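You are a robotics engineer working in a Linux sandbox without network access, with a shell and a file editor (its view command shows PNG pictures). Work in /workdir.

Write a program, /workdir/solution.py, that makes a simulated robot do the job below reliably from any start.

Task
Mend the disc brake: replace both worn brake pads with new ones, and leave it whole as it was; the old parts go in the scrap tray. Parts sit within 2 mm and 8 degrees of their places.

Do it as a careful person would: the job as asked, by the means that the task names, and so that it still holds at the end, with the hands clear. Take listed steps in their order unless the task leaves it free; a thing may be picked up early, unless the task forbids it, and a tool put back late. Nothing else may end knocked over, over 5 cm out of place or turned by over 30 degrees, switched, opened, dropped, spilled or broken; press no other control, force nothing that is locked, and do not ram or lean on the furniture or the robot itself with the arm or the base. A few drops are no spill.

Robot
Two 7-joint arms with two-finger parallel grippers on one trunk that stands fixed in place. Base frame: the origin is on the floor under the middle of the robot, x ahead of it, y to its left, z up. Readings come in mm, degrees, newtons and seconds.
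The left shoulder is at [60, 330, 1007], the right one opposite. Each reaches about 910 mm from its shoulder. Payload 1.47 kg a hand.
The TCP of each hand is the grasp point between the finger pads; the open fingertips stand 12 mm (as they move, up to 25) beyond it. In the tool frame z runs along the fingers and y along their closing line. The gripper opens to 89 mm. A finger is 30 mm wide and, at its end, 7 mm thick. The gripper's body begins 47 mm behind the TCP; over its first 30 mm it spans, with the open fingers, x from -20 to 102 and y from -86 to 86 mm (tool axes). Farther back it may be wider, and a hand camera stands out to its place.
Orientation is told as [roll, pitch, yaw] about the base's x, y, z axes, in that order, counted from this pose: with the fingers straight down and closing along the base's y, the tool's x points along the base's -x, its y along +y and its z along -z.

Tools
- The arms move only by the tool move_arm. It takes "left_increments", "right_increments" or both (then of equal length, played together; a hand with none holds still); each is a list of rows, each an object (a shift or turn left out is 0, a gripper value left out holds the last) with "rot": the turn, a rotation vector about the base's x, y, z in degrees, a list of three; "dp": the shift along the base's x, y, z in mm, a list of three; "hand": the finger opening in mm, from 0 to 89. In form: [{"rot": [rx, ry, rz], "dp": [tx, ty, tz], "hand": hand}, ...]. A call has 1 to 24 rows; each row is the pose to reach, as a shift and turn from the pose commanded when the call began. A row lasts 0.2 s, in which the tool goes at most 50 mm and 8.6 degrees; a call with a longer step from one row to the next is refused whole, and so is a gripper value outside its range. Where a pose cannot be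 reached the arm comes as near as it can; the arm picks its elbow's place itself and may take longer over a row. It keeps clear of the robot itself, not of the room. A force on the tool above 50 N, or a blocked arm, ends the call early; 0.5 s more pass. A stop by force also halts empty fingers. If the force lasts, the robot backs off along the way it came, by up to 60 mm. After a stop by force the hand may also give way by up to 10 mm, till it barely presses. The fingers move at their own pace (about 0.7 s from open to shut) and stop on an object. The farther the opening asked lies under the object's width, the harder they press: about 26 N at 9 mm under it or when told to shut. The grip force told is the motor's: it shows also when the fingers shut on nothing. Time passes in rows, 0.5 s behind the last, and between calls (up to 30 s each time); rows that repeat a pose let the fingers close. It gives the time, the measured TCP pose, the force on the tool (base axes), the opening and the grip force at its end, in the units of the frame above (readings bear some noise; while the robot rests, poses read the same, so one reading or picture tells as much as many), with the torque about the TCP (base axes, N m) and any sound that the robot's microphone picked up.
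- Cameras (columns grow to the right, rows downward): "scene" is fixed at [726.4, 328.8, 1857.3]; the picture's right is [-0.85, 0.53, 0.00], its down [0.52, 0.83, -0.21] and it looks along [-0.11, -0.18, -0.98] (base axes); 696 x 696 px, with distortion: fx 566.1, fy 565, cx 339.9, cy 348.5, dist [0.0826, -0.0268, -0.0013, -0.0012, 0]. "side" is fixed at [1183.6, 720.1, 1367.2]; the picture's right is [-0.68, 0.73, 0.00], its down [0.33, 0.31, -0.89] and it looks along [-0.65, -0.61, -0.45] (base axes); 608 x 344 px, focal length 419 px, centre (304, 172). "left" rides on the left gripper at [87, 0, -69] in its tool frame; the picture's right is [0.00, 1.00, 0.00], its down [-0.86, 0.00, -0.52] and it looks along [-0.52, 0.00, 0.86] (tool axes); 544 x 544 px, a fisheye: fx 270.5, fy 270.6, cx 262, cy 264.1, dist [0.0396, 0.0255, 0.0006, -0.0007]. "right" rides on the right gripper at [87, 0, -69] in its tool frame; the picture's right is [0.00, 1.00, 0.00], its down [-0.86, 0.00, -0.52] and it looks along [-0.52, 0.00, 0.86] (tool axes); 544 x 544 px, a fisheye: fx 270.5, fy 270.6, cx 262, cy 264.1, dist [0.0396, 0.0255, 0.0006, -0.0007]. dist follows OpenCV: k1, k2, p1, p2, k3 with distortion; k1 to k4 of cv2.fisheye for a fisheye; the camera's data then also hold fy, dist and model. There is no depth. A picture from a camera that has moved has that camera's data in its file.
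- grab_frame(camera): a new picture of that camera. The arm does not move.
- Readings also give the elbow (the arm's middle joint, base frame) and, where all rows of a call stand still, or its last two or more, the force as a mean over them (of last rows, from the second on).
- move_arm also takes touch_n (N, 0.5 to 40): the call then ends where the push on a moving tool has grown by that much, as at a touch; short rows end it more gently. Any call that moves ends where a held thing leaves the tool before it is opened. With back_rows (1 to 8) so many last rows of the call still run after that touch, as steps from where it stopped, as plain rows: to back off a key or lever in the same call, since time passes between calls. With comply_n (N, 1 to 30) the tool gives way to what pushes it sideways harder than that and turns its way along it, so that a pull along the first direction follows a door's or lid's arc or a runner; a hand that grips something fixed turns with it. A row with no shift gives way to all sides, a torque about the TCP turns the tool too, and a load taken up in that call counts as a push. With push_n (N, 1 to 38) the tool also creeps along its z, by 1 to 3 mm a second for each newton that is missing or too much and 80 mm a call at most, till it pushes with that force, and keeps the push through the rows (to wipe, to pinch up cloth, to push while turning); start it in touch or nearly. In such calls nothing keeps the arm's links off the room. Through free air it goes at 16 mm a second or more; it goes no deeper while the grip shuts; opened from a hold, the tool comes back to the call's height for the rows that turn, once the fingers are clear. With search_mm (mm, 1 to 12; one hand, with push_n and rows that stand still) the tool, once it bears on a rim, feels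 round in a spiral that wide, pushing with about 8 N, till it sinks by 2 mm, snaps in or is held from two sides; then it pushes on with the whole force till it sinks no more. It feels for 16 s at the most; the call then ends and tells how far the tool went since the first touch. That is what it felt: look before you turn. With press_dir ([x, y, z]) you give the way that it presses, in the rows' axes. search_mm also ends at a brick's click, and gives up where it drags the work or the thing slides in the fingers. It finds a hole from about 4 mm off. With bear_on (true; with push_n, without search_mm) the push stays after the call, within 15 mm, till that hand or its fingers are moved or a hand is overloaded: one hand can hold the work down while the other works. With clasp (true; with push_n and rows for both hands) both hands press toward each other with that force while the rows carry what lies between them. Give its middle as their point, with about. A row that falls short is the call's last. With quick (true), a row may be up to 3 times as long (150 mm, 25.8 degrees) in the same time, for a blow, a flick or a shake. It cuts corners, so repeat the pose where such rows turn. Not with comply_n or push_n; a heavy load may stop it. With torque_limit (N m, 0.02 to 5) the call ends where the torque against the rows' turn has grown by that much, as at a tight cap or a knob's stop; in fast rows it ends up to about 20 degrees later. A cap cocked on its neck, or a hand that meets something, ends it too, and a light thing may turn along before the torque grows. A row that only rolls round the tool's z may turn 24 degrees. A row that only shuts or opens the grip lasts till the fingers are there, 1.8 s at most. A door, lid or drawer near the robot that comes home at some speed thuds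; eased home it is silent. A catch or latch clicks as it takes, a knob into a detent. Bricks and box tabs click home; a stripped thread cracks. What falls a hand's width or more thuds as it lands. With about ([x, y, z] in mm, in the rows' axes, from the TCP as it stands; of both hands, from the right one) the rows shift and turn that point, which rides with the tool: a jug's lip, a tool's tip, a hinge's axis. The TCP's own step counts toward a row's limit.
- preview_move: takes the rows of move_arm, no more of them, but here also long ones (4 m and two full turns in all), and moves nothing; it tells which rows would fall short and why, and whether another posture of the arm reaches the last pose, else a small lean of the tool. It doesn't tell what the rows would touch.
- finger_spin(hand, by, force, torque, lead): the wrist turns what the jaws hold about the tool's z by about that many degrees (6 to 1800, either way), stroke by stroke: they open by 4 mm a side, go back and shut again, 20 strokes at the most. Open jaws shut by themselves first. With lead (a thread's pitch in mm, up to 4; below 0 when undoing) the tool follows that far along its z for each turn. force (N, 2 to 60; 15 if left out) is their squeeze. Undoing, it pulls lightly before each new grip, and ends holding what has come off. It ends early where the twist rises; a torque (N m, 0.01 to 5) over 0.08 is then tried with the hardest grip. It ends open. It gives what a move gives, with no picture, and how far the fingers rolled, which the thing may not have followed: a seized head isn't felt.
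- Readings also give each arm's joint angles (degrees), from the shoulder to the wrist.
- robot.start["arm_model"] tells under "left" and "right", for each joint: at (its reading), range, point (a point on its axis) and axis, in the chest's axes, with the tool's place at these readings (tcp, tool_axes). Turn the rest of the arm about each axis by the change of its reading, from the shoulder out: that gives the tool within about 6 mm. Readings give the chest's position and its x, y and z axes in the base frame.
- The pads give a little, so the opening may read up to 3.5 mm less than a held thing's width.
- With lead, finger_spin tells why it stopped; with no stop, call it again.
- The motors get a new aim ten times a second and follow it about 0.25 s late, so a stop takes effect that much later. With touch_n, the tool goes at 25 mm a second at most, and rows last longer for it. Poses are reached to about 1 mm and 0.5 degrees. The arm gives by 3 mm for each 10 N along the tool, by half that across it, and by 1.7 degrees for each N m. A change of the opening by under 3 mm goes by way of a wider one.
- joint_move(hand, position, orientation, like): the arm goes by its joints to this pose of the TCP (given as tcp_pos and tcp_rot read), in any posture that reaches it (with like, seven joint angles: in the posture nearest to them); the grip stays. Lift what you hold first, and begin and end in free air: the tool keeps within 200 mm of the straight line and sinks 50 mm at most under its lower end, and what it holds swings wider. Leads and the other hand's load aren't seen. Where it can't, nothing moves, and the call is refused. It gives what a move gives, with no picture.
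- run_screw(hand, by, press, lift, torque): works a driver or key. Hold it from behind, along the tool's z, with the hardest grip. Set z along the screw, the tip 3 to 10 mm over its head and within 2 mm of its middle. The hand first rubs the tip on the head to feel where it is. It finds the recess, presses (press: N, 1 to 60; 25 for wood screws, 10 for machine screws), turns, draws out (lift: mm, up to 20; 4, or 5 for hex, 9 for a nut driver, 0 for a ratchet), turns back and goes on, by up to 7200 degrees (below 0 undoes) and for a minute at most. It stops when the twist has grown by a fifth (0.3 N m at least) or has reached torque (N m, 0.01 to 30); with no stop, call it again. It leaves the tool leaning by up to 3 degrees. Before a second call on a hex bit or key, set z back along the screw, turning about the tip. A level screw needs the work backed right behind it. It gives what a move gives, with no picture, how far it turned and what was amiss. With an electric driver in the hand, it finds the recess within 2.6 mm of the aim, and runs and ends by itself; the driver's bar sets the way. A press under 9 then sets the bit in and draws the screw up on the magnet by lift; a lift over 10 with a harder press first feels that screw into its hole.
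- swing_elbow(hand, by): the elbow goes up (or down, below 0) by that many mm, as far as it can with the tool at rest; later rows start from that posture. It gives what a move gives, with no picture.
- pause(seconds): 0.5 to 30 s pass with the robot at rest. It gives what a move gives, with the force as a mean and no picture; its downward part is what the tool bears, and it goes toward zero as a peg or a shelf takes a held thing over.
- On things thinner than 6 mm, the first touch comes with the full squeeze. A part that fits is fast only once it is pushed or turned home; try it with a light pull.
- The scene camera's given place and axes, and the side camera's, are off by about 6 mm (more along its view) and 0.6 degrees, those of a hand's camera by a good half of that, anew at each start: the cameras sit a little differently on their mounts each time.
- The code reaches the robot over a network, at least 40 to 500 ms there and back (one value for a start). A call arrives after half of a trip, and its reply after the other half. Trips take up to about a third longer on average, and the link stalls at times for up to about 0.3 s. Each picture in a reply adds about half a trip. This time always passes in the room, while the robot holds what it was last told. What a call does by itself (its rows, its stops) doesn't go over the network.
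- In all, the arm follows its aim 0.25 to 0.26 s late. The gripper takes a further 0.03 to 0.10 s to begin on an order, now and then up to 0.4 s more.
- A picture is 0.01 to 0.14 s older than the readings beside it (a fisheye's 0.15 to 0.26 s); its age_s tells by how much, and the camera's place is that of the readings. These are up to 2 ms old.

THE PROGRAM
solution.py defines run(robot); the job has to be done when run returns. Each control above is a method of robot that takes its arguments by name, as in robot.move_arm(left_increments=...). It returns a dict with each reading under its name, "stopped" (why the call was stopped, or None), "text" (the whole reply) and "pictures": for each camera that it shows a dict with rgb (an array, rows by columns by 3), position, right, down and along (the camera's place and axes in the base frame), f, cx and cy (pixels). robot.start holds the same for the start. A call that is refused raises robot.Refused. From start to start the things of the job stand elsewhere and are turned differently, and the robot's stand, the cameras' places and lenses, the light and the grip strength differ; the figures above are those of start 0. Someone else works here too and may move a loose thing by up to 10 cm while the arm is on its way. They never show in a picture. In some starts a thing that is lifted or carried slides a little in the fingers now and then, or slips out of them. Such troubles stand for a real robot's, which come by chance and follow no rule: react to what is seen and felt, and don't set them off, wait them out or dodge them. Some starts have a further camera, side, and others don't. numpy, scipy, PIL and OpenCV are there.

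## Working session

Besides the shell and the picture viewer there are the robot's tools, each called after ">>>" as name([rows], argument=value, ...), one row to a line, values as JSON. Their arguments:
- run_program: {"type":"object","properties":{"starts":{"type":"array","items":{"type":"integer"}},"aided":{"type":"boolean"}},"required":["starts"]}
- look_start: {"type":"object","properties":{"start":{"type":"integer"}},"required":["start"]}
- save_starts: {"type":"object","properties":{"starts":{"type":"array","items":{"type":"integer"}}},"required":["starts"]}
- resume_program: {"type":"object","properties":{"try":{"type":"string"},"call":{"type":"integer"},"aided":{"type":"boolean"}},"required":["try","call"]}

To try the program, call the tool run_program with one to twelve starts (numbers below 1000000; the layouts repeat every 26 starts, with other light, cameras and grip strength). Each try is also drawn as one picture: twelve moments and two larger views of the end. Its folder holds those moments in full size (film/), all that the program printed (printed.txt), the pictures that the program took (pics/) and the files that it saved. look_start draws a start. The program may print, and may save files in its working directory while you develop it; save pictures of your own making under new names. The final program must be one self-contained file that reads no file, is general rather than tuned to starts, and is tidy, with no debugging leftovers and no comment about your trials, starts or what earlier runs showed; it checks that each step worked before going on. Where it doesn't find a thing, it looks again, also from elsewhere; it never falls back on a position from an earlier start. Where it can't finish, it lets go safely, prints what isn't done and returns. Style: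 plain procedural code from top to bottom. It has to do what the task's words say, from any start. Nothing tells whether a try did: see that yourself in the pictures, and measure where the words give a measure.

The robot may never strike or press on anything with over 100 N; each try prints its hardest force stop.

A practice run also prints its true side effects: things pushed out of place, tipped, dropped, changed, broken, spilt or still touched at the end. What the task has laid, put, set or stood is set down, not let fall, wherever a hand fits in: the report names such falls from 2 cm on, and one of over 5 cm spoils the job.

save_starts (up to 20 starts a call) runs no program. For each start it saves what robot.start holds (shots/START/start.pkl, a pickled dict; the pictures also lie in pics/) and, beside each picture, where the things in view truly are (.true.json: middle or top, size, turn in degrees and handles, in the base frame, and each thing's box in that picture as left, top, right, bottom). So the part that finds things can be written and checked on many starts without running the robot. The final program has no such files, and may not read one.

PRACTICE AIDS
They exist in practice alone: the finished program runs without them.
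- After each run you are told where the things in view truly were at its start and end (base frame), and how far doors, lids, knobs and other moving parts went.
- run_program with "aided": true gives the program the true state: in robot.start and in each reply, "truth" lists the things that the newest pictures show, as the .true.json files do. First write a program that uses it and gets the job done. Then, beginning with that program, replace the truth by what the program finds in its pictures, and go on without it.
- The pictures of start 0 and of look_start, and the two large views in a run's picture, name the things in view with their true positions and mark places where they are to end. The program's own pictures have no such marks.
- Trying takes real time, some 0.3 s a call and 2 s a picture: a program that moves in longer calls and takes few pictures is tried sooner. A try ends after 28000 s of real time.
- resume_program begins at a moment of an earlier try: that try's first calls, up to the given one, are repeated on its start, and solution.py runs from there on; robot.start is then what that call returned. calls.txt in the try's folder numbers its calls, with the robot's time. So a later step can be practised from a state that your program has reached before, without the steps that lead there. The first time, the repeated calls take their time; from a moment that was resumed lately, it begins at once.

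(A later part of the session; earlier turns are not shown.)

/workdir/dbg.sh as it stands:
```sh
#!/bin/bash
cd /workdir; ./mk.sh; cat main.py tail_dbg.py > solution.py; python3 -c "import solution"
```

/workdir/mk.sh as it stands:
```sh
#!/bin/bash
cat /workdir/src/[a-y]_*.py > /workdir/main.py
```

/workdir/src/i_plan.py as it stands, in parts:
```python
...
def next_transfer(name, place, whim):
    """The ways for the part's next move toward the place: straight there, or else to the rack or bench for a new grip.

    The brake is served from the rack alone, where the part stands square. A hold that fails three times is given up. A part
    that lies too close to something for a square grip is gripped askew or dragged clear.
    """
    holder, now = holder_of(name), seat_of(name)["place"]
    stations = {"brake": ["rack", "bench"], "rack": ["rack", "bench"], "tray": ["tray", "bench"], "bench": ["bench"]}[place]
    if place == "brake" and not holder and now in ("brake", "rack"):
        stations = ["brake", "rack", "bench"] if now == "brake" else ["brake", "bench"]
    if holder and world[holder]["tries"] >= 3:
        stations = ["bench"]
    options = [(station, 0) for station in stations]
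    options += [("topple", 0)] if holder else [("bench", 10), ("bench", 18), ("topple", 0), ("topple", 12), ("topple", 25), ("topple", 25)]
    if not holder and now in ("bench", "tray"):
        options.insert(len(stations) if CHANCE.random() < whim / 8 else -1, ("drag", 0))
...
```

```bash
cd /workdir; cat src/f_find.py src/g_survey.py src/h_parts.py
```

```text
# ---------------------------------------------------------------- finding the fixtures

def tints(logs):
    """Redness, blueness and, with less weight, brightness of log colours."""
    return logs @ np.array([[1, 0, 0], [-1, -1, 0.4], [0, 1, 0]], np.float32)


def colour_map(view, colour):
    """How surely, from 0 to 1, each pixel has this colour."""
    red, green, blue = np.moveaxis(view["log"], 2, 0)
    lead = {"red": np.minimum(red - green - 0.62, red - blue - 0.55),
            "brown": np.min([2 * (red - green - 0.12) - 0.9 * (green - blue), 0.85 - red + green, green - blue + 0.08], 0),
            "black": 2.7 - view["log"].max(2),
            "yellow": np.minimum(green - blue - 0.62, 0.4 - np.abs(red - green - 0.15)),
            "wood": np.minimum(3 * (0.16 - np.abs(red - green - 0.2)), 2 * (0.22 - np.abs(green - blue - 0.35))),
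            "green": np.minimum(green - red - 0.2, green - blue - 0.15),
            "dull blue": blue - red - 0.32,
            "blue": np.maximum(blue - red - 0.92, np.minimum(blue - red - 0.22, 3 * (blue - 5.38)))}[colour]
    return np.clip(0.5 + lead / 0.3, 0, 1)


def colour_patches(view, colour, height, smallest, largest):
    """Middles of the patches of this colour, taken to be at this height, whose size in mm² fits."""
    _, _, stats, middles = cv2.connectedComponentsWithStats(np.uint8(colour_map(view, colour) > 0.5))
    if len(middles) < 2:
        return np.empty((0, 3))
    points = on_level(view, middles[1:], height)
    areas = stats[1:, 4] * (length(points - eye_pose(view)[:3, 3]) / view["f"]) ** 2
    return points[(areas > smallest) & (areas < largest) & (length(points[:, :2]) < 1300)]


def standing(places):
    """Poses on the bench from rows of x, y and yaw."""
    places = np.asarray(places, float)
    return shift(places[..., 0], places[..., 1], world["bench"]) @ turn(Z, places[..., 2])


def likeness(views, marks, poses, face=None):
    """How well each pose of a colour pattern agrees with the views: the correlations, summed."""
    points, expected = carry(poses, marks[0]), tints(marks[1])
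    total = np.zeros(len(poses))
    for view in views:
        pixels = project(view, points)
        weights = (inside(view, pixels) * sample(view["free"], pixels))[..., None]
        count = weights.sum(1, keepdims=True) + 1e-6
        seen, meant = ((values - (values * weights).sum(1, keepdims=True) / count) * weights
                       for values in (tints(sample(view["log"], pixels)), expected))
        spread = ((seen ** 2).sum((1, 2)) + 0.02 * count.ravel()) * ((expected - expected.mean(0)) ** 2).sum()
        score = np.maximum((seen * meant).sum((1, 2)), 0) / np.sqrt(spread)
        if face is not None:
            score *= (unit(eye_pose(view)[:3, 3] - points.mean(1)) * (poses[:, :3, :3] @ face)).sum(1) > 0.1
        total += score ** 3
    return total ** (1 / 3)


def best_place(views, patterns, places, step, face=None):
    """The place (x, y, yaw), at or near one of those given, at which the patterns fit best; and how well."""
    if not len(places):
        return None, 0.0
    moves = combinations((0, -1, 1), (0, -1, 1), (0, -1, 1)).T * step
    for keep, scale in ((8, 1), (6, 0.6), (4, 0.6), (2, 0.3), (1, 0.3), (1, 0.15), (1, 0)):
        scores = np.concatenate([np.mean([likeness(views, marks, standing(some), face) for marks in patterns], 0)
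                                 for some in np.array_split(places, len(places) // 500 + 1)])
        order = np.argsort(-scores)[:keep]
        best, places = places[order[0]], np.unique((places[order, None] + scale * moves).reshape(-1, 3), axis=0)
    return best, scores.max()


def places_from_colour(views, colour, height, sizes, yaws):
    points = np.concatenate([colour_patches(view, colour, world["bench"] + height, *sizes) for view in views])
    return np.array([(x, y, yaw) for x, y, _ in points for yaw in yaws])


def find_brake(views):
    places = places_from_colour(views, "red", 122, (60, 1500), range(-180, 180, 8))
    place, score = best_place(views, [BRAKE_PATTERN, RACK_PATTERN], places, (6, 6, 4))
    return (standing(place), score) if score > 0.6 else (None, score)


def find_tray(views):
    places = places_from_colour(views, "yellow", 18, (1500, 20000), range(0, 180, 10))
    place, score = best_place(views, [TRAY_PATTERN], places, (12, 12, 6))
    if score < 0.6:
        return None, score
    shapes = [dict(view, tone=60 * colour_map(view, "yellow")[..., None]) for view in views if view["camera"] in HANDS]
    change = fit_edges(shapes, lambda change: placed(standing(place + change), TRAY_LOOKS), np.zeros(3), np.full(3, 0.003),
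                       placed(world["brake"], BRAKE), (20, 14, 8, 5, 3, 2))[0]
    return standing(place + change), score


def find_bottle(views):
    places = np.concatenate([places_from_colour(views, "green", height, (500, 15000), [0]).reshape(-1, 3) for height in (70, 110)])
    place, score = best_place(views, [BOTTLE_PATTERN], places, (15, 15, 0))
    return (standing(place), score) if score > 0.6 else (None, score)


def find_leaflet(views):
    brake = world["brake"]
    x, y, yaw = combinations(range(-300, 301, 20), range(200, 601, 20), range(-120, -59, 8))
    places = np.c_[carry(brake, np.c_[x, y, 0 * x])[:, :2], yaw + np.degrees(np.arctan2(brake[1, 0], brake[0, 0]))]
    place, score = best_place(views, [LEAFLET_PATTERN], places, (12, 12, 4), face=-BOARD[:3, 1])
    return (standing(place), score) if score > 0.45 else (None, score)


def find_bolt(view, point, reach):
    """Pixel of the bright bolt head within reach of the point, or None."""
    steps = np.arange(-3 * (reach + 5), 3 * (reach + 5) + 1) / 3
    x, y = np.meshgrid(steps, steps)
    pixels = project(view, point + np.stack([x, y, 0 * x], -1))
    patch = sample(view["rgb"].min(2).astype(np.float32), pixels, cv2.INTER_CUBIC)
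    middle = slice(3 * reach, -3 * reach)
    disc = np.clip(5 - 1.5 * np.hypot(x, y)[middle, middle], 0, 1).astype(np.float32)
    scores = cv2.matchTemplate(patch, disc, cv2.TM_CCOEFF_NORMED)
    row, column = np.unravel_index(scores.argmax(), scores.shape)
    if scores[row, column] < 0.72 or min(row, column) == 0 or max(row, column) == 6 * reach:
        return None
    fine = [(after - before) / (4 * peak - 2 * before - 2 * after)
            for before, peak, after in (scores[row, column - 1:column + 2], scores[row - 1:row + 2, column])]
    pixel = project(view, point + np.append((np.array([column, row]) + fine) / 3 - reach, 0))
    return pixel if inside(view, pixel, 12) else None


def calibrate(hand, views):
    """Fit the camera's mount and, unless they are known, the places of brake and rack to the eight bolts. True if they agree."""
    def fixtures(values):
        brake = world["brake"] @ shift(*values[6:9]) @ turn(Z, values[9])
        return brake, brake @ inverse(world["brake"]) @ world["rack"] @ shift(*values[10:12]) @ turn(Z, values[12])

    def bolts(values):
        return np.concatenate([carry(pose, BOLTS[name]) for name, pose in zip(BOLTS, fixtures(values))])

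    values, stiffness = np.zeros(13), np.repeat([0.03, 0.3, 0.01, 0.5, 0.01, 0.6, 1.2], [3, 3, 2, 1, 1, 2, 1])
    stiffness[6:] += 10 * world[other_hand(hand)]["gauged"]
    for reach in (12, 6, 2):
        points, found = bolts(values), []
        standing_there = join(*map(placed, fixtures(values), (BRAKE, RACK)))
        for view in views:
            shown = ~hidden(points, eye_pose(view)[:3, 3], join(view["robot"], standing_there))
            found += [(view, k, find_bolt(view, points[k], reach)) for k in np.nonzero(shown)[0]]
        found = [entry for entry in found if entry[2] is not None]

        def misses(trial):
            heads = bolts(trial)
            return np.concatenate([project(view, heads[k], trial[:6]) - pixel for view, k, pixel in found] + [stiffness * trial])

        result = least_squares(misses, values, loss="soft_l1" if reach > 6 else "cauchy", f_scale=reach / 5)
        values = result.x
        world[hand]["mount"] = values[:6]
    met = np.array([k for _, k, _ in found], int)[length(result.fun[:-13].reshape(-1, 2)) < 0.9]
    world['dbg']=(found,result.fun)
    print("CAL", len(found), len(met), np.median(np.abs(result.fun[:-13])).round(3), values.round(2))
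    if min((met < 4).sum(), (met >= 4).sum()) < 8 or len(set(met)) < 6:
        world[hand]["mount"] = np.zeros(6)
        return False
    world["brake"], world["rack"] = fixtures(values)
    world["bench"] = world["brake"][2, 3]
    return True


# ---------------------------------------------------------------- looking round

def angle_between(first, second):
    return np.degrees(np.arccos(np.clip((unit(first) * unit(second)).sum(-1), -1, 1)))


def look_at(hand, points, distances, earlier=(), without=()):
    """Picture the points from one of the distances, from a side unlike those of the earlier views."""
    middle = points.mean(0)
    yaw, lean, roll, aim, distance = combinations(range(0, 360, 20), (-40, -20, 0, 20, 40), (-25, 0, 25), (5, 28), distances)
    tools = shift(*middle) @ turn(Z, yaw) @ turn(Y, lean) @ turn(X, roll) @ DOWNWARD
    tools = tools @ shift(*-(world[hand]["lens"] + distance[:, None] * (turn(Y, -aim)[:, :3, 2])).T)
    fixed, load = obstacles(hand), load_of(hand)
    tools = tools[clearance(placed(tools, load), fixed) > FREE_AIR + 6]
    joints, reached = postures(hand, tools)
    reached &= arm_clearance(hand, joints, load, fixed) > FREE_AIR + 6
    tools, joints = tools[reached], joints[reached]
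    eyes = carry(tools, world[hand]["lens"][None])[:, 0]
    in_the_way = surroundings(without) if world["surveyed"] else join()
    scores = 3 - 3 * hidden(points, eyes[:, None], in_the_way).mean(1) - length(eyes - middle) / min(distances)
    scores -= np.abs(joints - joints_of(hand)).max(1) / 400 + (angle_between(eyes - middle, Z) / 60) ** 4
    scores += np.minimum(limit_margin(hand, joints), 15) / 60
    scores += np.min([np.minimum(angle_between(eyes - middle, view["given"][:3, 3] - middle), 45) / 30
                      + np.minimum(length(difference(view["tool"], tools)[1]), 80) / 100 for view in earlier] or [0], 0)
    for choice in np.argsort(-scores)[:6]:
        if route(hand, joints[choice]) is not None:
            travel(hand, joints[choice])
            return picture_at_rest(hand)
    raise Trouble("the %s hand finds no place to look from" % hand)


def picture_at_rest(hand):
    world["readings"] = world["robot"].pause(seconds=0.5)
    return dict(take_picture(hand), tool=tool_pose(hand))


def set_brake(pose):
    world["brake"], world["rack"] = pose, pose @ RACK_BESIDE_BRAKE
    seat_old_parts()


def seat_old_parts():
    world["parts"].update(zip(WORN_PADS, world["brake"] @ SEATS["brake", "pad"][0]))
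    world["parts"].update({name: world["brake"] @ SEATS["brake", name][0][0] for name in ("spacer", "pin")})


def bolt_points():
    return np.concatenate([carry(world[name], points) for name, points in BOLTS.items()])


def wake(robot):
    """Take in the robot's build and state. Returns the first views."""
    start = robot.start
    chest = shift(*start["chest position"])
    chest[:3, :3] = Rotation.from_matrix(np.array(start["chest axes"]).T).as_matrix()
    world.update(robot=robot, readings=start, chest=chest, bench=BENCH_HEIGHT, hand=None,
                 parts={}, unsure=set(), surveyed=False, snapped=False)
    for hand in HANDS:
        world[hand] = build_arm(start["arm_model"][hand], chest)
        world[hand].update(aim=tool_pose(hand), lens=carry(inverse(tool_pose(hand)), start["pictures"][hand]["position"]))
    return [make_view(camera, picture) for camera, picture in start["pictures"].items()]


def gauge(hand):
    """Picture the bolts of brake and rack from more and more sides, till the hand's camera is gauged. Returns the views."""
    views = []
    while len(views) < 9:
        views.append(look_at(hand, bolt_points(), (210, 260, 330), views))
        brake = find_brake(views)[0] if len(views) in (5, 7) and not world[other_hand(hand)]["gauged"] else None
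        if brake is not None:
            set_brake(brake)
        if len(views) >= 5 and calibrate(hand, views):
            world[hand]["gauged"] = True
            return views
    raise Trouble("the %s hand can't make out the bolts of brake and rack" % hand)


def use(hand):
    """Make this the working hand; the other stands by."""
    if world["hand"] != hand:
        world["hand"] = hand
        attempt(stand_by, other_hand(hand))
        if world["surveyed"] and not world[hand]["gauged"]:
            attempt(gauge, hand)


def look(points, distances, earlier=(), without=()):
    """Picture the points with the working hand or, if that can't and is empty, with the other."""
    try:
        return look_at(world["hand"], points, distances, earlier, without)
    except Trouble:
        if world[world["hand"]]["holds"]:
            raise
        use(other_hand(world["hand"]))
        return look_at(world["hand"], points, distances, earlier, without)


FINDERS = {"tray": find_tray, "bottle": find_bottle, "leaflet": find_leaflet}


def look_round(names, views):
    """Find the named things that stand round the brake, looking from more places while one of them is missing."""
    views, looks = list(views), []
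    for x, y in ((0, -60), (0, 130), (130, -60), (-110, 30), (120, 200), (60, -180), (-90, 200)):
        looks.append(look(carry(world["brake"], [[x, y, 40]]), (420, 480, 540), looks))
        if len(looks) >= 3:
            found = {name: FINDERS[name](views + looks)[0] for name in names}
            if all(pose is not None for pose in found.values()):
                break
    if found["tray"] is None:
        raise Trouble("the scrap tray is nowhere to be seen")
    world.update(found)
    return looks


# ---------------------------------------------------------------- finding the loose parts

CHANCE = np.random.default_rng(1)


def middle_of(name):
    """The middle of the part's coloured portion."""
    boxes = part_boxes(name)[:PARTS[name]["coloured"]]
    return ((boxes[:, :3, 3] - boxes[:, 3, :3]).min(0) + (boxes[:, :3, 3] + boxes[:, 3, :3]).max(0)) / 2


def alike(name):
    """The other things of the part's colour."""
    colour = PARTS[name]["colour"]
    return join(placed(world["tray"], TRAY) if colour == "yellow" else join(),
                *[placed(pose, part_boxes(other)) for other, pose in world["parts"].items()
                  if other != name and PARTS[other]["colour"] == colour])


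def colour_shares(view, colour, pixels, blur):
    """How surely the pixels show a part of this colour. Black tells nothing, nor dull blue in front of the blue stand."""
    def shares(shade):
        return sample(cv2.GaussianBlur(colour_map(view, shade), (0, 0), blur), pixels)

    if colour != "blue":
        return np.maximum(shares(colour), shares("black") / 2)
    on_stand = covers(view, pixels, grown(placed(world["brake"], STAND), 0.7)) & ~covers(view, pixels, placed(world["brake"], CALIPER))
    return np.maximum(shares("blue"), shares("dull blue") * np.where(on_stand, 0.35, 1))


def lines_of_sight(name, views, middle, spacing):
    """Rays round the middle: origins, directions, free lengths and how much each speaks for the part (-1 to 1)."""
    grid = combinations(*[np.arange(-40, 40, spacing)] * 2).T
    grid, lines = grid[length(grid) < 40], []
    for view in views:
        eye = eye_pose(view)[:3, 3]
        across = unit(np.cross(middle - eye, view["given"][:3, 1]))
        points = middle + grid @ [across, unit(np.cross(middle - eye, across))]
        pixels, directions = project(view, points), unit(points - eye)
        shares = colour_shares(view, PARTS[name]["colour"], pixels, 0.4 * spacing * view["f"] / length(middle - eye))
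        enter, leave = trace(eye, directions, grown(surroundings([name]), -0.5))
        free = np.where((enter < leave) & (enter > 0), enter, 2000).min(1, initial=2000)
        weights = (2 * shares - 1) * inside(view, pixels) * sample(view["free"], pixels) * spacing ** 2
        weights[covers(view, pixels, grown(alike(name), 0.5))] = 0
        lines.append(np.c_[np.tile(eye, (len(grid), 1)), directions, free, weights])
    return np.concatenate(lines)


def agreement(name, poses, lines):
    """For each pose of the part, the summed say of the rays that meet its coloured faces, and the most it could be."""
    totals, coloured = [], PARTS[name]["coloured"]
    for some in np.array_split(poses, len(poses) * len(lines) // 30000 + 1):
        enter, leave = trace(carry(inverse(some), lines[:, :3]), lines[:, 3:6] @ some[:, :3, :3], part_boxes(name))
        depths = np.where(enter < leave, enter, np.inf)
        met = depths[..., :coloured].min(2) < np.minimum(lines[:, 6], depths[..., coloured:].min(2, initial=np.inf))
        totals.append([met @ lines[:, 7], met @ (lines[:, 7] != 0).astype(float) * np.abs(lines[:, 7]).max()])
    return np.concatenate(totals, 1)


def shows(name, view, pose):
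    """How well, from -1 to 1, a view bears out that the part has this pose; 0 if it can't tell."""
    total, most = agreement(name, pose[None], lines_of_sight(name, [view], carry(pose, middle_of(name)), 1.5))[:, 0]
    return total / max(most, 60)


def polish(name, views, lines, frame, mounting, leeway, values=np.zeros(6)):
    """Move the frame, by about its leeway in the three shifts and turns, till the mounted part's edges fit the views.

    The shape may swell a little, as blur makes it do. Returns the change, starting from values, and its quality, 1 being good.
    """
    def model(values):
        return placed(frame @ nudge(values[:-1] @ free) @ mounting, grown(PARTS[name]["looks"], values[-1]))

    free = np.eye(6)[leeway > 0]
    values, share = fit_edges(views, model, np.append(free @ values, 0), np.append(free @ leeway, 0.15) ** -2.0, surroundings([name]))
    total, most = agreement(name, frame[None] @ nudge(values[:-1] @ free) @ mounting, lines)[:, 0]
    return values[:-1] @ free, share * max(total, 0) / max(most, 100) / PARTS[name]["clear"]


def jostle(freedom, *shape):
    return CHANCE.normal(size=shape + (6,)) * [1, 1, 1, 3, 3, 3] * freedom


def match_colour(name, frames, mounting, freedom, doubt, coarse, fine):
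    """The few frames, near those given, in which the mounted part agrees best with the coarse and then the fine rays.

    The frames vary by the three shifts and turns that freedom marks; doubt tells, in mm, how far poses are from likely ones.
    """
    scores = agreement(name, frames @ mounting, coarse)[0]
    for keep, spread, lines in ((80, 3, coarse), (60, 3, coarse), (40, 2, coarse), (30, 1.5, coarse),
                                (16, 1, fine), (10, 0.7, fine), (8, 0.5, fine), (6, 0.3, fine)):
        steps = jostle(freedom, keep, 24) * spread * (np.arange(24) > 0)[:, None]
        trials = (frames[np.argsort(-scores)[:keep], None] @ nudge(steps)).reshape(-1, 4, 4)
        scores = (agreement(name, trials @ mounting, lines)[0] / (1 + 0.02 / spread * doubt(trials @ mounting))).reshape(keep, 24)
        frames, scores = trials[24 * np.arange(keep) + scores.argmax(1)], scores.max(1)
    return frames[np.argsort(-scores)]


def coarse_and_fine(name, views, middle):
    return [lines_of_sight(name, views, middle, share * PARTS[name]["grain"]) for share in (2, 1)]


def locate(name, views, near):
    """The pose of a part that covers a point and rests on something or sits in a seat, and how well it fits the views."""
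    def unrest(poses):
        return np.maximum(np.abs(clearance(placed(poses, part_boxes(name)), others)) - 0.7, 0)

    def settle(frame):
        change, quality = polish(name, views, fine, frame, centring, np.repeat([1.0, 2.0], 3))
        frame = frame @ nudge(change)
        if name == "pin":
            frame = frame @ turn(X, np.degrees(np.arctan2(-frame[2, 1], frame[2, 2])))
        seated = seat_at(name, frame @ centring)["place"] in ("brake", "rack")
        return frame, quality * 1.15 if seated else quality / (1 + 0.1 * unrest(frame[None] @ centring)[0])

    others, centring, (coarse, fine) = surroundings([name]), shift(*-middle_of(name)), coarse_and_fine(name, views, near)
    frames = shift(*(near + CHANCE.normal(0, 3, (5000, 3))).T)
    frames[:, :3, :3] = Rotation.from_quat(CHANCE.normal(size=(5000, 4))).as_matrix()
    frames = frames @ shift(*(CHANCE.uniform(-0.9, 0.9, (5000, 3)) * part_boxes(name)[0, 3, :3]).T)
    if name in world["parts"] and length(carry(world["parts"][name], middle_of(name)) - near) < 20:
        frames[0] = world["parts"][name] @ inverse(centring)
    frames = join(frames[:1], match_colour(name, frames, centring, 1, unrest, coarse, fine))
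    if name == "pin":
        frames = join(frames, shift(*frames[1, :3, 3]) @ turn(Z, range(0, 360, 10)) @ turn(Y, 5))
    fits = [settle(frame) for frame in frames]
    for _ in range(6):
        fits.append(settle(max(fits, key=lambda fit: fit[1])[0] @ nudge(jostle(1))))
    frame, quality = max(fits, key=lambda fit: fit[1])
    return frame @ centring, quality


def slip_seen(name, view, pivot, mounting):
    """The shift and turn about the pivot, between the fingers, by which a held part has left its place.

    One view tells little of shifts along its line of sight, so slips are taken to be as small as it allows.
    """
    def doubt(poses):
        return length(carry(inverse(pivot) @ poses @ inverse(mounting), [[0, 0, 0]])[:, 0] * [1, 1, 0.3]) / 2

    leeway = np.array([0, 1, 3, 0, 0, 0] if name == "pin" else [0.8, 0.7, 3, 0, 3, 0])
    coarse, fine = coarse_and_fine(name, [view], carry(pivot @ mounting, middle_of(name)))
    slips = CHANCE.normal(size=(900, 6)) * leeway * [3, 1, 1.5, 1, 7, 1]
    frames = match_colour(name, pivot @ nudge(slips), mounting, leeway > 0, doubt, coarse, fine)
    fits = [polish(name, [view], fine, pivot, mounting, leeway + np.abs(slip) * [0.3, 0, 0.6, 0, 1, 0] * (leeway > 0), slip)
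            for slip in [np.zeros(6), *np.hstack(difference(np.eye(4), inverse(pivot) @ frames))]]
    slip, quality = max(fits, key=lambda fit: fit[1])
    world['dbg']=fits
    return (quality > 0.33) * (slip if quality > 1.2 * fits[0][1] else fits[0][0])


def likeliest_place(name, views, centre, reach, rejected=()):
    """The point within reach of the centre at which the views agree best on the part's colour, or None."""
    steps, heights = np.arange(-reach, reach, 4.0), np.array([4.0, 14, 26, 44, 100])
    points = combinations(heights + world["bench"], steps + centre[0], steps + centre[1]).T[:, [1, 2, 0]].reshape(len(heights), -1, 3)
    votes, voters = np.zeros((2,) + points.shape[:2])
    for view in views:
        eye, pixels = eye_pose(view)[:3, 3], project(view, points)
        weights = inside(view, pixels) * sample(view["free"], pixels) * 250 / length(points - eye)
        weights[:3] *= ~hidden(points[1], eye, surroundings([name]))
        shares = sample(colour_map(view, PARTS[name]["colour"]), pixels)
        shares[shares > 0] *= ~covers(view, pixels[shares > 0], grown(alike(name), 3))
        votes, voters = votes + weights * shares, voters + weights
    blur = part_boxes(name)[0, 3, 1] / 8 * np.array([0, 1, 1])
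    votes, voters = (gaussian_filter(values.reshape(len(heights), len(steps), -1), blur).ravel() for values in (votes, voters))
    points = points.reshape(-1, 3)
    scores = votes / (voters + 0.3) - length(points - centre) / 3000
    for height, thing, span in ((44, "rack", 160), (100, "brake", 55)):
        scores[(points[:, 2] == world["bench"] + height) & (length((points - world[thing][:3, 3])[:, :2]) > span)] = 0
    for point in rejected:
        scores[length((points - point)[:, :2]) < 25] = 0
    return points[scores.argmax()] if scores.max() > 0.08 else None
```

```bash
cd /workdir; cat tail_dbg.py dry.py; cat t57.py
```

```text
import pickle, time, sys
np.set_printoptions(precision=2,suppress=True,linewidth=200)
LOG=[];TR={}
def _t(): return '%6.1f'%world['readings']['t']
def _B(P):
    return inverse(world['brake'])@P
def _pd(P):
    L=_B(P);return '%s x%s z%s'%(L[:3,3].round(2),L[:3,0].round(2),L[:3,2].round(3))
def _slim(v): return {k:x for k,x in v.items() if k not in('tone','log')}
def _snap(): 
    import copy
    return copy.deepcopy({k:(v if k!='readings' else {a:b for a,b in v.items() if a!='pictures'}) for k,v in world.items() if k not in('robot','dbg','survey')})
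def _wrap(name,after=None,before=None):
    f=globals()[name]
    def g(*a,**k):
        if before: before(*a,**k)
        t0=time.process_time();r=f(*a,**k)
        if after: after(r,time.process_time()-t0,*a,**k)
        return r
    globals()[name]=g
def _slide(r,dt,hand,target,**k):
    R=world['readings'];heard=[l for l in R['text'].split('\n') if 'heard' in l]
    if 'brake' in world and (not r or heard or k.get('opening',99)<opening_of(hand)-2 or VERB):
        e=world['brake'][:3,:3].T@(tool_pose(hand)[:3,3]-target[:3,3])
        print(_t(),'   slide',_B(tool_pose(hand))[:3,3],'err',e,'F',(world['brake'][:3,:3].T@R[hand+'_contact_force']).round(1),'w',opening_of(hand),R[hand+'_gripper_force'],k.get('touch_n',''),('T' if "row's line" in R['stopped'] else R['stopped'][:200]) if not r else '',*heard)
VERB=False
_wrap('slide',_slide)
def _gd(name,g):
    gr=PARTS[name]['grips'];T=g['tool']
    k=min([k for k in range(len(gr)) if abs(2*gr[k,3,1]-g['width'])<.01],key=lambda k:length(carry(inverse(T),gr[k,:3,3])-[0,0,20]))
    G=inverse(np.vstack([gr[k,:3],[0,0,0,1]]))@T;c=inverse(G)[:3,3]
    return 'g%d th%d%s b%.0f a%.0f'%(k,round(np.degrees(np.arctan2(-G[0,2],-G[2,2]))),'f' if G[1,1]<0 else '',tip_length(g['width'])-c[2],c[0])
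_wrap('next_transfer',lambda r,dt,name,place,whim:print(_t(),'PLAN',name,'->',r[1]['seat']['place'],r[1]['hand'],_gd(name,r[1]['grasp']) if r[1]['grasp']['width'] else 'DRAG',_pd(r[1]['seat']['pose']),'cpu%.0f'%dt))
def _loc(r,dt,name,views,near):
    LOG.append(dict(kind='locate',name=name,views=[_slim(v) for v in views],pose=r[0],quality=r[1],world=_snap()))
    print(_t(),'  locate',name,_pd(r[0]),'q%.2f cpu%.0f'%(r[1],dt))
_wrap('locate',_loc)
def _slip(r,dt,name,view,pivot,mounting):
    P=pivot@nudge(r)@mounting;F=world['dbg'];lead=PARTS[name]['lead']
    LOG.append(dict(kind='hold',name=name,views=[_slim(view)],pose=P,quality=F[0][1],world=_snap()))
    print(_t(),'  hold',name,r[[0,1,2,4]].round(1),'lead',(world['brake'][:3,:3].T@(carry(P,lead)-carry(pivot@mounting,lead))).round(1),'q%.2f/%.2f'%(F[0][1],max(f[1] for f in F)))
_wrap('slip_seen',_slip)
_wrap('measure_hold',lambda r,dt,*a:r and print('         applied %.1f'%r))
def _shows(r,dt,name,view,pose):
    LOG.append(dict(kind='shows',name=name,views=[_slim(view)],pose=pose,quality=r,world=_snap()));print(_t(),'  shows',name,'%.2f'%r)
_wrap('shows',_shows)
_wrap('follow_tray',lambda r,dt:print(_t(),'TRAY MOVED',_pd(world['tray'])))
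_wrap('survey',lambda r,dt,v:print(_t(),'SURVEY',world['hand'],world['brake'][:3,3],[(n,None if world[n] is None else _B(world[n])[:2,3].round()) for n in FINDERS],'cpu%.0f'%dt))
def attempt(action,*arguments):
    import traceback
    try: action(*arguments)
    except Exception as trouble:
        print(_t(),'Setback:',trouble)
        if not isinstance(trouble,Trouble): print('BUG',traceback.format_exc())
        return False
    return True
_run=run
class _Proxy:
    def __init__(s,r): s.r=r
    def __getattr__(s,k): return getattr(s.r,k)
    def joint_move(s,**k):
        try: return s.r.joint_move(**k)
        except s.r.Refused as e: print(_t(),'REFUSED',joints_of(k['hand']).round(),np.round(k['like']),e);raise
def run(robot):
    try: _run(_Proxy(robot))
    finally:
        print('END',_t())
        print(('\n'+' '*99)*22)
        pickle.dump(dict(log=LOG,world=_snap(),survey=[_slim(v) for v in world.get('survey',[])]),open('log.pkl','wb'))
from dev import *
import time,sys,os
W=M.world
def setarm(h,j,op=None):
    T=M.tool_at(h,np.array(j)[None])[0];R=W['readings']=dict(W['readings'])
    R[h+'_joint angles']=list(j);R[h+'_tcp_pos']=T[:3,3];R[h+'_tcp_rot']=M.Rotation.from_matrix((T@M.DOWNWARD)[:3,:3]).as_euler('xyz',degrees=True)
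    if op is not None: R[h+'_gripper_width']=op
    W[h]['aim']=T
HOPS=[0]
def hop(h,j,aim=None,halvings=3): HOPS[0]+=1;setarm(h,j)
M.hop=hop
def pd(P):
    L=M.inverse(W['brake'])@P;return '%s x%s z%s'%(L[:3,3].round(0),L[:3,0].round(1),L[:3,2].round(1))
def take(name,way):
    h=way['hand'];M.use(h);setarm(h,M.joints_of(h),float(way['grasp']['opening']));M.travel(h,way['joints'])
    setarm(h,way['joints'],float(way['grasp']['width']));W[h].update(holds=name,grasp=way['grasp'].copy(),tries=0)
def put(name,way):
    h=way['hand'];W[h]['tries']+=1;M.travel(h,way['joints']);W[h]['holds']=None;P=way['seat']['pose']
    if way['seat']['place'] in('tray','bench'):
        x,y,_=M.carry(P,M.middle_of(name));c=M.lying(name,M.shift(x,y,W['bench']+4*(way['seat']['place']=='tray')),M.PARTS[name]['rests'],np.degrees(np.arctan2(-P[0,1],P[1,1])))
        P=min(c,key=lambda q:M.length(M.difference(P,q)[1]))
    W['parts'][name]=P;W['snapped']=True
def find(name): W['unsure'].discard(name)
def drag(name,a,b): M.use(a['hand']);M.travel(a['hand'],a['joints']);W['parts'][name]=b['seat']['pose']
M.drag=drag
M.take,M.put,M.find=take,put,find
M.gripping=lambda h:True
class Rb:
    def pause(s,seconds): return W['readings']
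_nt=M.next_transfer;N=[0];OUT=[]
def nt(name,place,*a):
    t=time.process_time();r=_nt(name,place,*a);N[0]+=1
    OUT.append('  %s -> %s %s %s %s cpu%.0f'%(name,r[1]['seat']['place'],r[1]['hand'],gdesc(name,r[1]['grasp']) if r[1]['grasp']['width'] else 'DRAG',pd(r[1]['seat']['pose']),time.process_time()-t))
    if N[0]>30: raise SystemError('loop')
    return r
M.next_transfer=nt
def setup(s):
    L=fullworld(s);truefurniture(L);W.update(robot=Rb(),unsure=set(),surveyed=True,snapped=False)
    spans={h:M.length(W['brake'][:3,3]-W[h]['points'][0])-15*(h=='right') for h in M.HANDS}
    W['best hand']='right' if spans['right']<620 else min(spans,key=spans.get)
    for h in M.HANDS: W[h]['gauged']=True
    W['hand']=None;M.use(W['best hand']);return L
if __name__=='__main__':
  for s in map(int,sys.argv[1:]):
    setup(s);N[0]=0;OUT.clear();t=time.time()
    M.survey=lambda v:None;M.wake=lambda r:None
    at=M.attempt
    def attempt(action,*a):
        try: action(*a)
        except M.Trouble as e: OUT.append('  Setback: %s'%e);return False
        return True
    M.attempt=attempt
    try: M.run(None)
    except SystemError: print('LOOP')
    print('==',s,W['best hand'],'n',N[0],'%.0fs'%(time.time()-t));print('\n'.join(OUT),flush=True)
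from dev import *
import time
W=M.world
e=entry('029_start105',22);n=e['name'];W['parts'][n]=P=e['pose'];W['unsure'].discard(n)
fixed=M.surroundings([n]);print('own gap',M.clearance(M.placed(P[None],M.part_boxes(n)),fixed))
for h in M.HANDS:
  for skew in (0,10,25):
    g=M.grasp_choices(h,n,P[None],skew)
    gaps=M.clearance(M.placed(P[None].repeat(len(g),0),g['room']),fixed,5)
    c=M.holding_costs(h,n,[M.seat_of(n)],g)[0]
    o=np.argsort(-gaps)[:6]
    print(h,skew,len(g),'free',(gaps>.3).sum(),'finite',np.isfinite(c).sum(),[(gdesc(n,g[k]),gaps[k].round(1)) for k in o])
    ok=[k for k in np.nonzero(np.isfinite(c))[0][:40]]
    print('   way_out',sum(M.way_out(h,n,M.seat_of(n),g[k]) is not None for k in ok),len(ok))
print(len(M.drag_seats(n,[])))
for h in M.HANDS:
    g=M.fingertip_presses(n);print(len(g),np.isfinite(M.holding_costs(h,n,[M.seat_of(n)],g)[0]).sum())
```

```bash
cd /workdir; python3 - <<'E'
import re
p='src/i_plan.py';s=open(p).read()
old=s[s.index('    The brake is served from the rack alone'):s.index('    """\n    holder, now')]
new='''    The brake is served from the rack alone, where the part stands square. A hold that fails three times is given up. A part
    that lies awkwardly is gripped askew, stood on the bench so that it falls over, or dragged clear.
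'''
s=s.replace(old,new);open(p,'w').write(s)
E
./mk.sh; export OMP_NUM_THREADS=1; (timeout 550 python3 dry.py 0 1 2 > o1 2>&1 &) ; timeout 550 python3 dry.py 5 14 21 > o2 2>&1; sleep 5; cat o1 o2 | cut -c1-150
```

```text
bash: o2: Is a directory
cat: o2: Is a directory
```

```bash
cd /workdir; export OMP_NUM_THREADS=1; mkdir -p out; (timeout 550 python3 dry.py 0 1 2 > out/a 2>&1 &) ; timeout 550 python3 dry.py 5 14 21 > out/b 2>&1; sleep 5; cat out/a out/b | cut -c1-150
```

```text
The brake has its new pads, and the worn ones are in the scrap tray.
== 0 right n 12 54s
  pin -> rack right g0 th0f b3 a10 [-133. -125.   22.] x[ 1. -0.  0.] z[0. 0. 1.] cpu0
  spacer -> rack right g0 th0f b4 a0 [   5. -125.    8.] x[ 1. -0.  0.] z[0. 0. 1.] cpu1
  first worn pad -> tray right g0 th15f b10 a-7 [-89.  38.   4.] x[0.4 0.3 0.9] z[-0.7 -0.5  0.5] cpu3
  second worn pad -> tray right g0 th15 b8 a-0 [-139.  -21.    4.] x[-0.1 -0.7  0.7] z[0.1 0.7 0.7] cpu3
  first new pad -> bench right g1 th90f b4 a-4 [ 97. -97.   4.] x[-0.  -0.1  1. ] z[-0.2 -1.  -0.1] cpu11
  first new pad -> rack right g0 th45f b4 a-10 [ -40. -125.    8.] x[-1.  0.  0.] z[0. 0. 1.] cpu1
  first new pad -> brake right g5 th0 b0 a5 [-4.  0. 70.] x[-1.  0.  0.] z[0. 0. 1.] cpu2
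  second new pad -> bench right g0 th120 b1 a-10 [  93. -111.    4.] x[-0.  -0.1  1. ] z[-0.1 -1.  -0.1] cpu10
  second new pad -> rack right g0 th45f b4 a-10 [ -40. -125.    8.] x[-1.  0.  0.] z[0. 0. 1.] cpu0
  second new pad -> brake right g0 th0 b8 a7 [ 4. -0. 70.] x[1. 0. 0.] z[0. 0. 1.] cpu1
  spacer -> brake right g0 th0f b4 a0 [ 0. -0. 74.] x[1. 0. 0.] z[0. 0. 1.] cpu1
  pin -> brake right g0 th0f b3 a10 [-18.   0.  95.] x[1. 0. 0.] z[0. 0. 1.] cpu0
The brake has its new pads, and the worn ones are in the scrap tray.
== 1 right n 12 49s
  second new pad -> bench right g0 th105f b2 a7 [  89. -140.    4.] x[-0.  -0.1  1. ] z[-0.1 -1.  -0.1] cpu13
  second new pad -> rack right g0 th45f b4 a-10 [ -40. -125.    8.] x[-1.  0.  0.] z[0. 0. 1.] cpu0
  pin -> rack right g0 th0f b3 a10 [-133. -125.   22.] x[ 1. -0.  0.] z[0. 0. 1.] cpu0
  spacer -> rack right g0 th0f b4 a0 [   5. -125.    8.] x[ 1. -0.  0.] z[0. 0. 1.] cpu1
  first worn pad -> tray right g0 th30f b8 a-7 [-115.  176.    4.] x[-0.   0.5  0.9] z[ 0.  -0.9  0.5] cpu3
  second worn pad -> tray right g0 th30f b8 a-0 [-115.   94.    4.] x[ 0.  -0.5  0.9] z[-0.   0.9  0.5] cpu3
  first new pad -> bench right g2 th90f b4 a-3 [-141.   18.    4.] x[-0.  -0.1  1. ] z[-0.2 -1.  -0.1] cpu6
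  first new pad -> rack left g0 th45f b4 a-10 [ -84. -125.    8.] x[-1.  0.  0.] z[0. 0. 1.] cpu1
  first new pad -> brake left g0 th0f b8 a0 [ 4.  0. 70.] x[1. 0. 0.] z[0. 0. 1.] cpu2
  second new pad -> brake left g0 th0 b8 a7 [-4.  0. 70.] x[-1.  0.  0.] z[0. 0. 1.] cpu1
  spacer -> brake left g0 th0f b4 a0 [ 0.  0. 74.] x[1. 0. 0.] z[0. 0. 1.] cpu1
  pin -> brake left g0 th0f b3 a10 [-17.   0.  95.] x[1. 0. 0.] z[0. 0. 1.] cpu0
The brake has its new pads, and the worn ones are in the scrap tray.
== 2 right n 11 21s
  pin -> rack right g0 th0 b3 a-10 [-133. -125.   22.] x[ 1. -0.  0.] z[0. 0. 1.] cpu0
  spacer -> rack right g0 th0f b4 a0 [   5. -125.    8.] x[-1.  0.  0.] z[0. 0. 1.] cpu0
  first worn pad -> tray right g0 th15f b8 a-7 [-117.  176.    4.] x[-0.   0.5  0.9] z[ 0.  -0.9  0.5] cpu3
  second worn pad -> tray right g0 th-15 b8 a-7 [-116.  127.    5.] x[ 0.  -0.7 -0.7] z[ 0.  -0.7  0.7] cpu2
  first new pad -> bench right g6 th90f b1 a-10 [-112.    9.    4.] x[-0.  -0.1  1. ] z[-0.4 -0.9 -0.1] cpu8
  first new pad -> rack right g0 th45f b4 a-10 [ -40. -125.    8.] x[-1.  0.  0.] z[0. 0. 1.] cpu0
  first new pad -> brake right g5 th0f b0 a-5 [ 4.  0. 70.] x[1. 0. 0.] z[0. 0. 1.] cpu1
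  second new pad -> rack right g5 th-45 b-5 a3 [ -39. -125.    8.] x[ 1. -0.  0.] z[0. 0. 1.] cpu0
  second new pad -> brake right g0 th0 b13 a7 [-4.  0. 70.] x[-1.  0.  0.] z[0. 0. 1.] cpu1
  spacer -> brake right g0 th0f b4 a0 [-0.  0. 74.] x[1. 0. 0.] z[0. 0. 1.] cpu1
  pin -> brake right g0 th0 b3 a-10 [-18.   0.  95.] x[1. 0. 0.] z[0. 0. 1.] cpu0
The brake has its new pads, and the worn ones are in the scrap tray.
== 5 right n 12 46s
  second new pad -> bench right g3 th90 b4 a3 [162. 105.   4.] x[-0.  -0.1  1. ] z[-0.4 -0.9 -0.1] cpu9
  second new pad -> rack left g0 th45f b4 a-10 [ -40. -125.    8.] x[-1.  0.  0.] z[0. 0. 1.] cpu1
  pin -> rack left g0 th0 b3 a-10 [-133. -125.   22.] x[ 1. -0.  0.] z[0. 0. 1.] cpu0
  spacer -> rack left g0 th-30 b6 a10 [   5. -125.    8.] x[ 1. -0.  0.] z[0. 0. 1.] cpu0
  first worn pad -> tray left g0 th-30 b8 a10 [-66.  67.   5.] x[-0.6 -0.4 -0.7] z[-0.6 -0.4  0.7] cpu3
  second worn pad -> tray left g0 th30f b8 a-10 [-113.   37.    4.] x[0.4 0.3 0.9] z[-0.7 -0.5  0.5] cpu3
  first new pad -> bench left g1 th120 b-3 a-1 [  96. -131.    4.] x[-0.  -0.1  1. ] z[-0.4 -0.9 -0.1] cpu7
  first new pad -> rack left g0 th45f b4 a-10 [ -84. -125.    8.] x[-1.  0.  0.] z[0. 0. 1.] cpu1
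  first new pad -> brake left g0 th15 b10 a-0 [-4.  0. 70.] x[-1.  0.  0.] z[0. 0. 1.] cpu2
  second new pad -> brake left g0 th-30 b13 a10 [ 4.  0. 70.] x[1. 0. 0.] z[0. 0. 1.] cpu1
  spacer -> brake left g0 th-30 b6 a10 [ 0.  0. 74.] x[1. 0. 0.] z[0. 0. 1.] cpu1
  pin -> brake left g0 th0 b3 a-10 [-17.   0.  95.] x[1. 0. 0.] z[0. 0. 1.] cpu0
The brake has its new pads, and the worn ones are in the scrap tray.
== 14 right n 12 62s
  pin -> rack right g0 th0f b3 a10 [-133. -125.   22.] x[ 1. -0.  0.] z[0. 0. 1.] cpu0
  spacer -> rack right g0 th0f b4 a0 [   5. -125.    8.] x[ 1. -0.  0.] z[0. 0. 1.] cpu1
  first worn pad -> tray right g0 th-15 b11 a7 [-115.  180.    5.] x[ 0.  -0.7 -0.7] z[ 0.  -0.7  0.7] cpu3
  second worn pad -> tray right g0 th30f b8 a-0 [-115.   94.    4.] x[ 0.  -0.5  0.9] z[-0.   0.9  0.5] cpu3
  first new pad -> bench right g0 th105 b2 a-4 [  93. -141.    4.] x[-0.  -0.1  1. ] z[-0.1 -1.  -0.1] cpu12
  first new pad -> rack right g0 th45f b4 a-10 [ -40. -125.    8.] x[-1.  0.  0.] z[0. 0. 1.] cpu0
  first new pad -> brake right g5 th0 b0 a5 [-4.  0. 70.] x[-1.  0.  0.] z[0. 0. 1.] cpu2
  second new pad -> bench left g5 th-110f b4 a-7 [-143.  -15.   44.] x[-0.1 -0.6 -0.8] z[-0.6  0.7 -0.5] cpu15
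  second new pad -> rack left g5 th-30 b-3 a1 [ -83. -125.    8.] x[ 1. -0.  0.] z[0. 0. 1.] cpu1
  second new pad -> brake left g0 th0f b13 a-7 [ 4.  0. 70.] x[1. 0. 0.] z[0. 0. 1.] cpu1
  spacer -> brake left g0 th-15f b6 a-10 [ 0.  0. 74.] x[1. 0. 0.] z[0. 0. 1.] cpu1
  pin -> brake left g0 th0f b3 a10 [-18.   0.  95.] x[1. 0. 0.] z[0. 0. 1.] cpu0
The brake has its new pads, and the worn ones are in the scrap tray.
== 21 right n 12 27s
  pin -> rack left g0 th0f b3 a10 [-133. -125.   22.] x[ 1. -0.  0.] z[0. 0. 1.] cpu0
  spacer -> rack left g0 th-30 b6 a10 [   5. -125.    8.] x[ 1. -0.  0.] z[0. 0. 1.] cpu0
  first worn pad -> tray left g0 th-30 b8 a10 [-132.   56.    5.] x[ 0.2 -0.7 -0.7] z[ 0.2 -0.7  0.7] cpu2
  second worn pad -> tray left g0 th30f b8 a-0 [-88. -11.   4.] x[ 0.6 -0.3  0.7] z[-0.6  0.3  0.7] cpu2
  first new pad -> bench left g0 th120 b2 a-10 [  84. -141.    4.] x[ 0.  -0.1  1. ] z[ 0.1 -1.  -0.1] cpu6
  first new pad -> rack left g0 th45f b4 a-10 [ -40. -125.    8.] x[-1.  0.  0.] z[0. 0. 1.] cpu0
  first new pad -> brake left g0 th15 b10 a-0 [-4.  0. 70.] x[-1.  0.  0.] z[0. 0. 1.] cpu1
  second new pad -> bench left g2 th90 b4 a-3 [ 104. -131.    4.] x[-0.  -0.1  1. ] z[-0.5 -0.9 -0.1] cpu8
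  second new pad -> rack left g0 th45f b4 a-10 [ -40. -125.    8.] x[-1.  0.  0.] z[0. 0. 1.] cpu0
  second new pad -> brake left g0 th-30 b13 a10 [ 4.  0. 70.] x[ 1. -0.  0.] z[0. 0. 1.] cpu1
  spacer -> brake left g0 th-30 b6 a10 [ 0.  0. 74.] x[ 1. -0.  0.] z[0. 0. 1.] cpu1
  pin -> brake left g0 th0f b3 a10 [-18.  -0.  95.] x[ 1. -0.  0.] z[0. 0. 1.] cpu0
```

```bash
cd /workdir; ./dbg.sh; rm -rf src_030; cp -r src src_030; df -h /workdir | tail -1
```

```text
/dev/vda        252G  5.3G   76G   7% /
```

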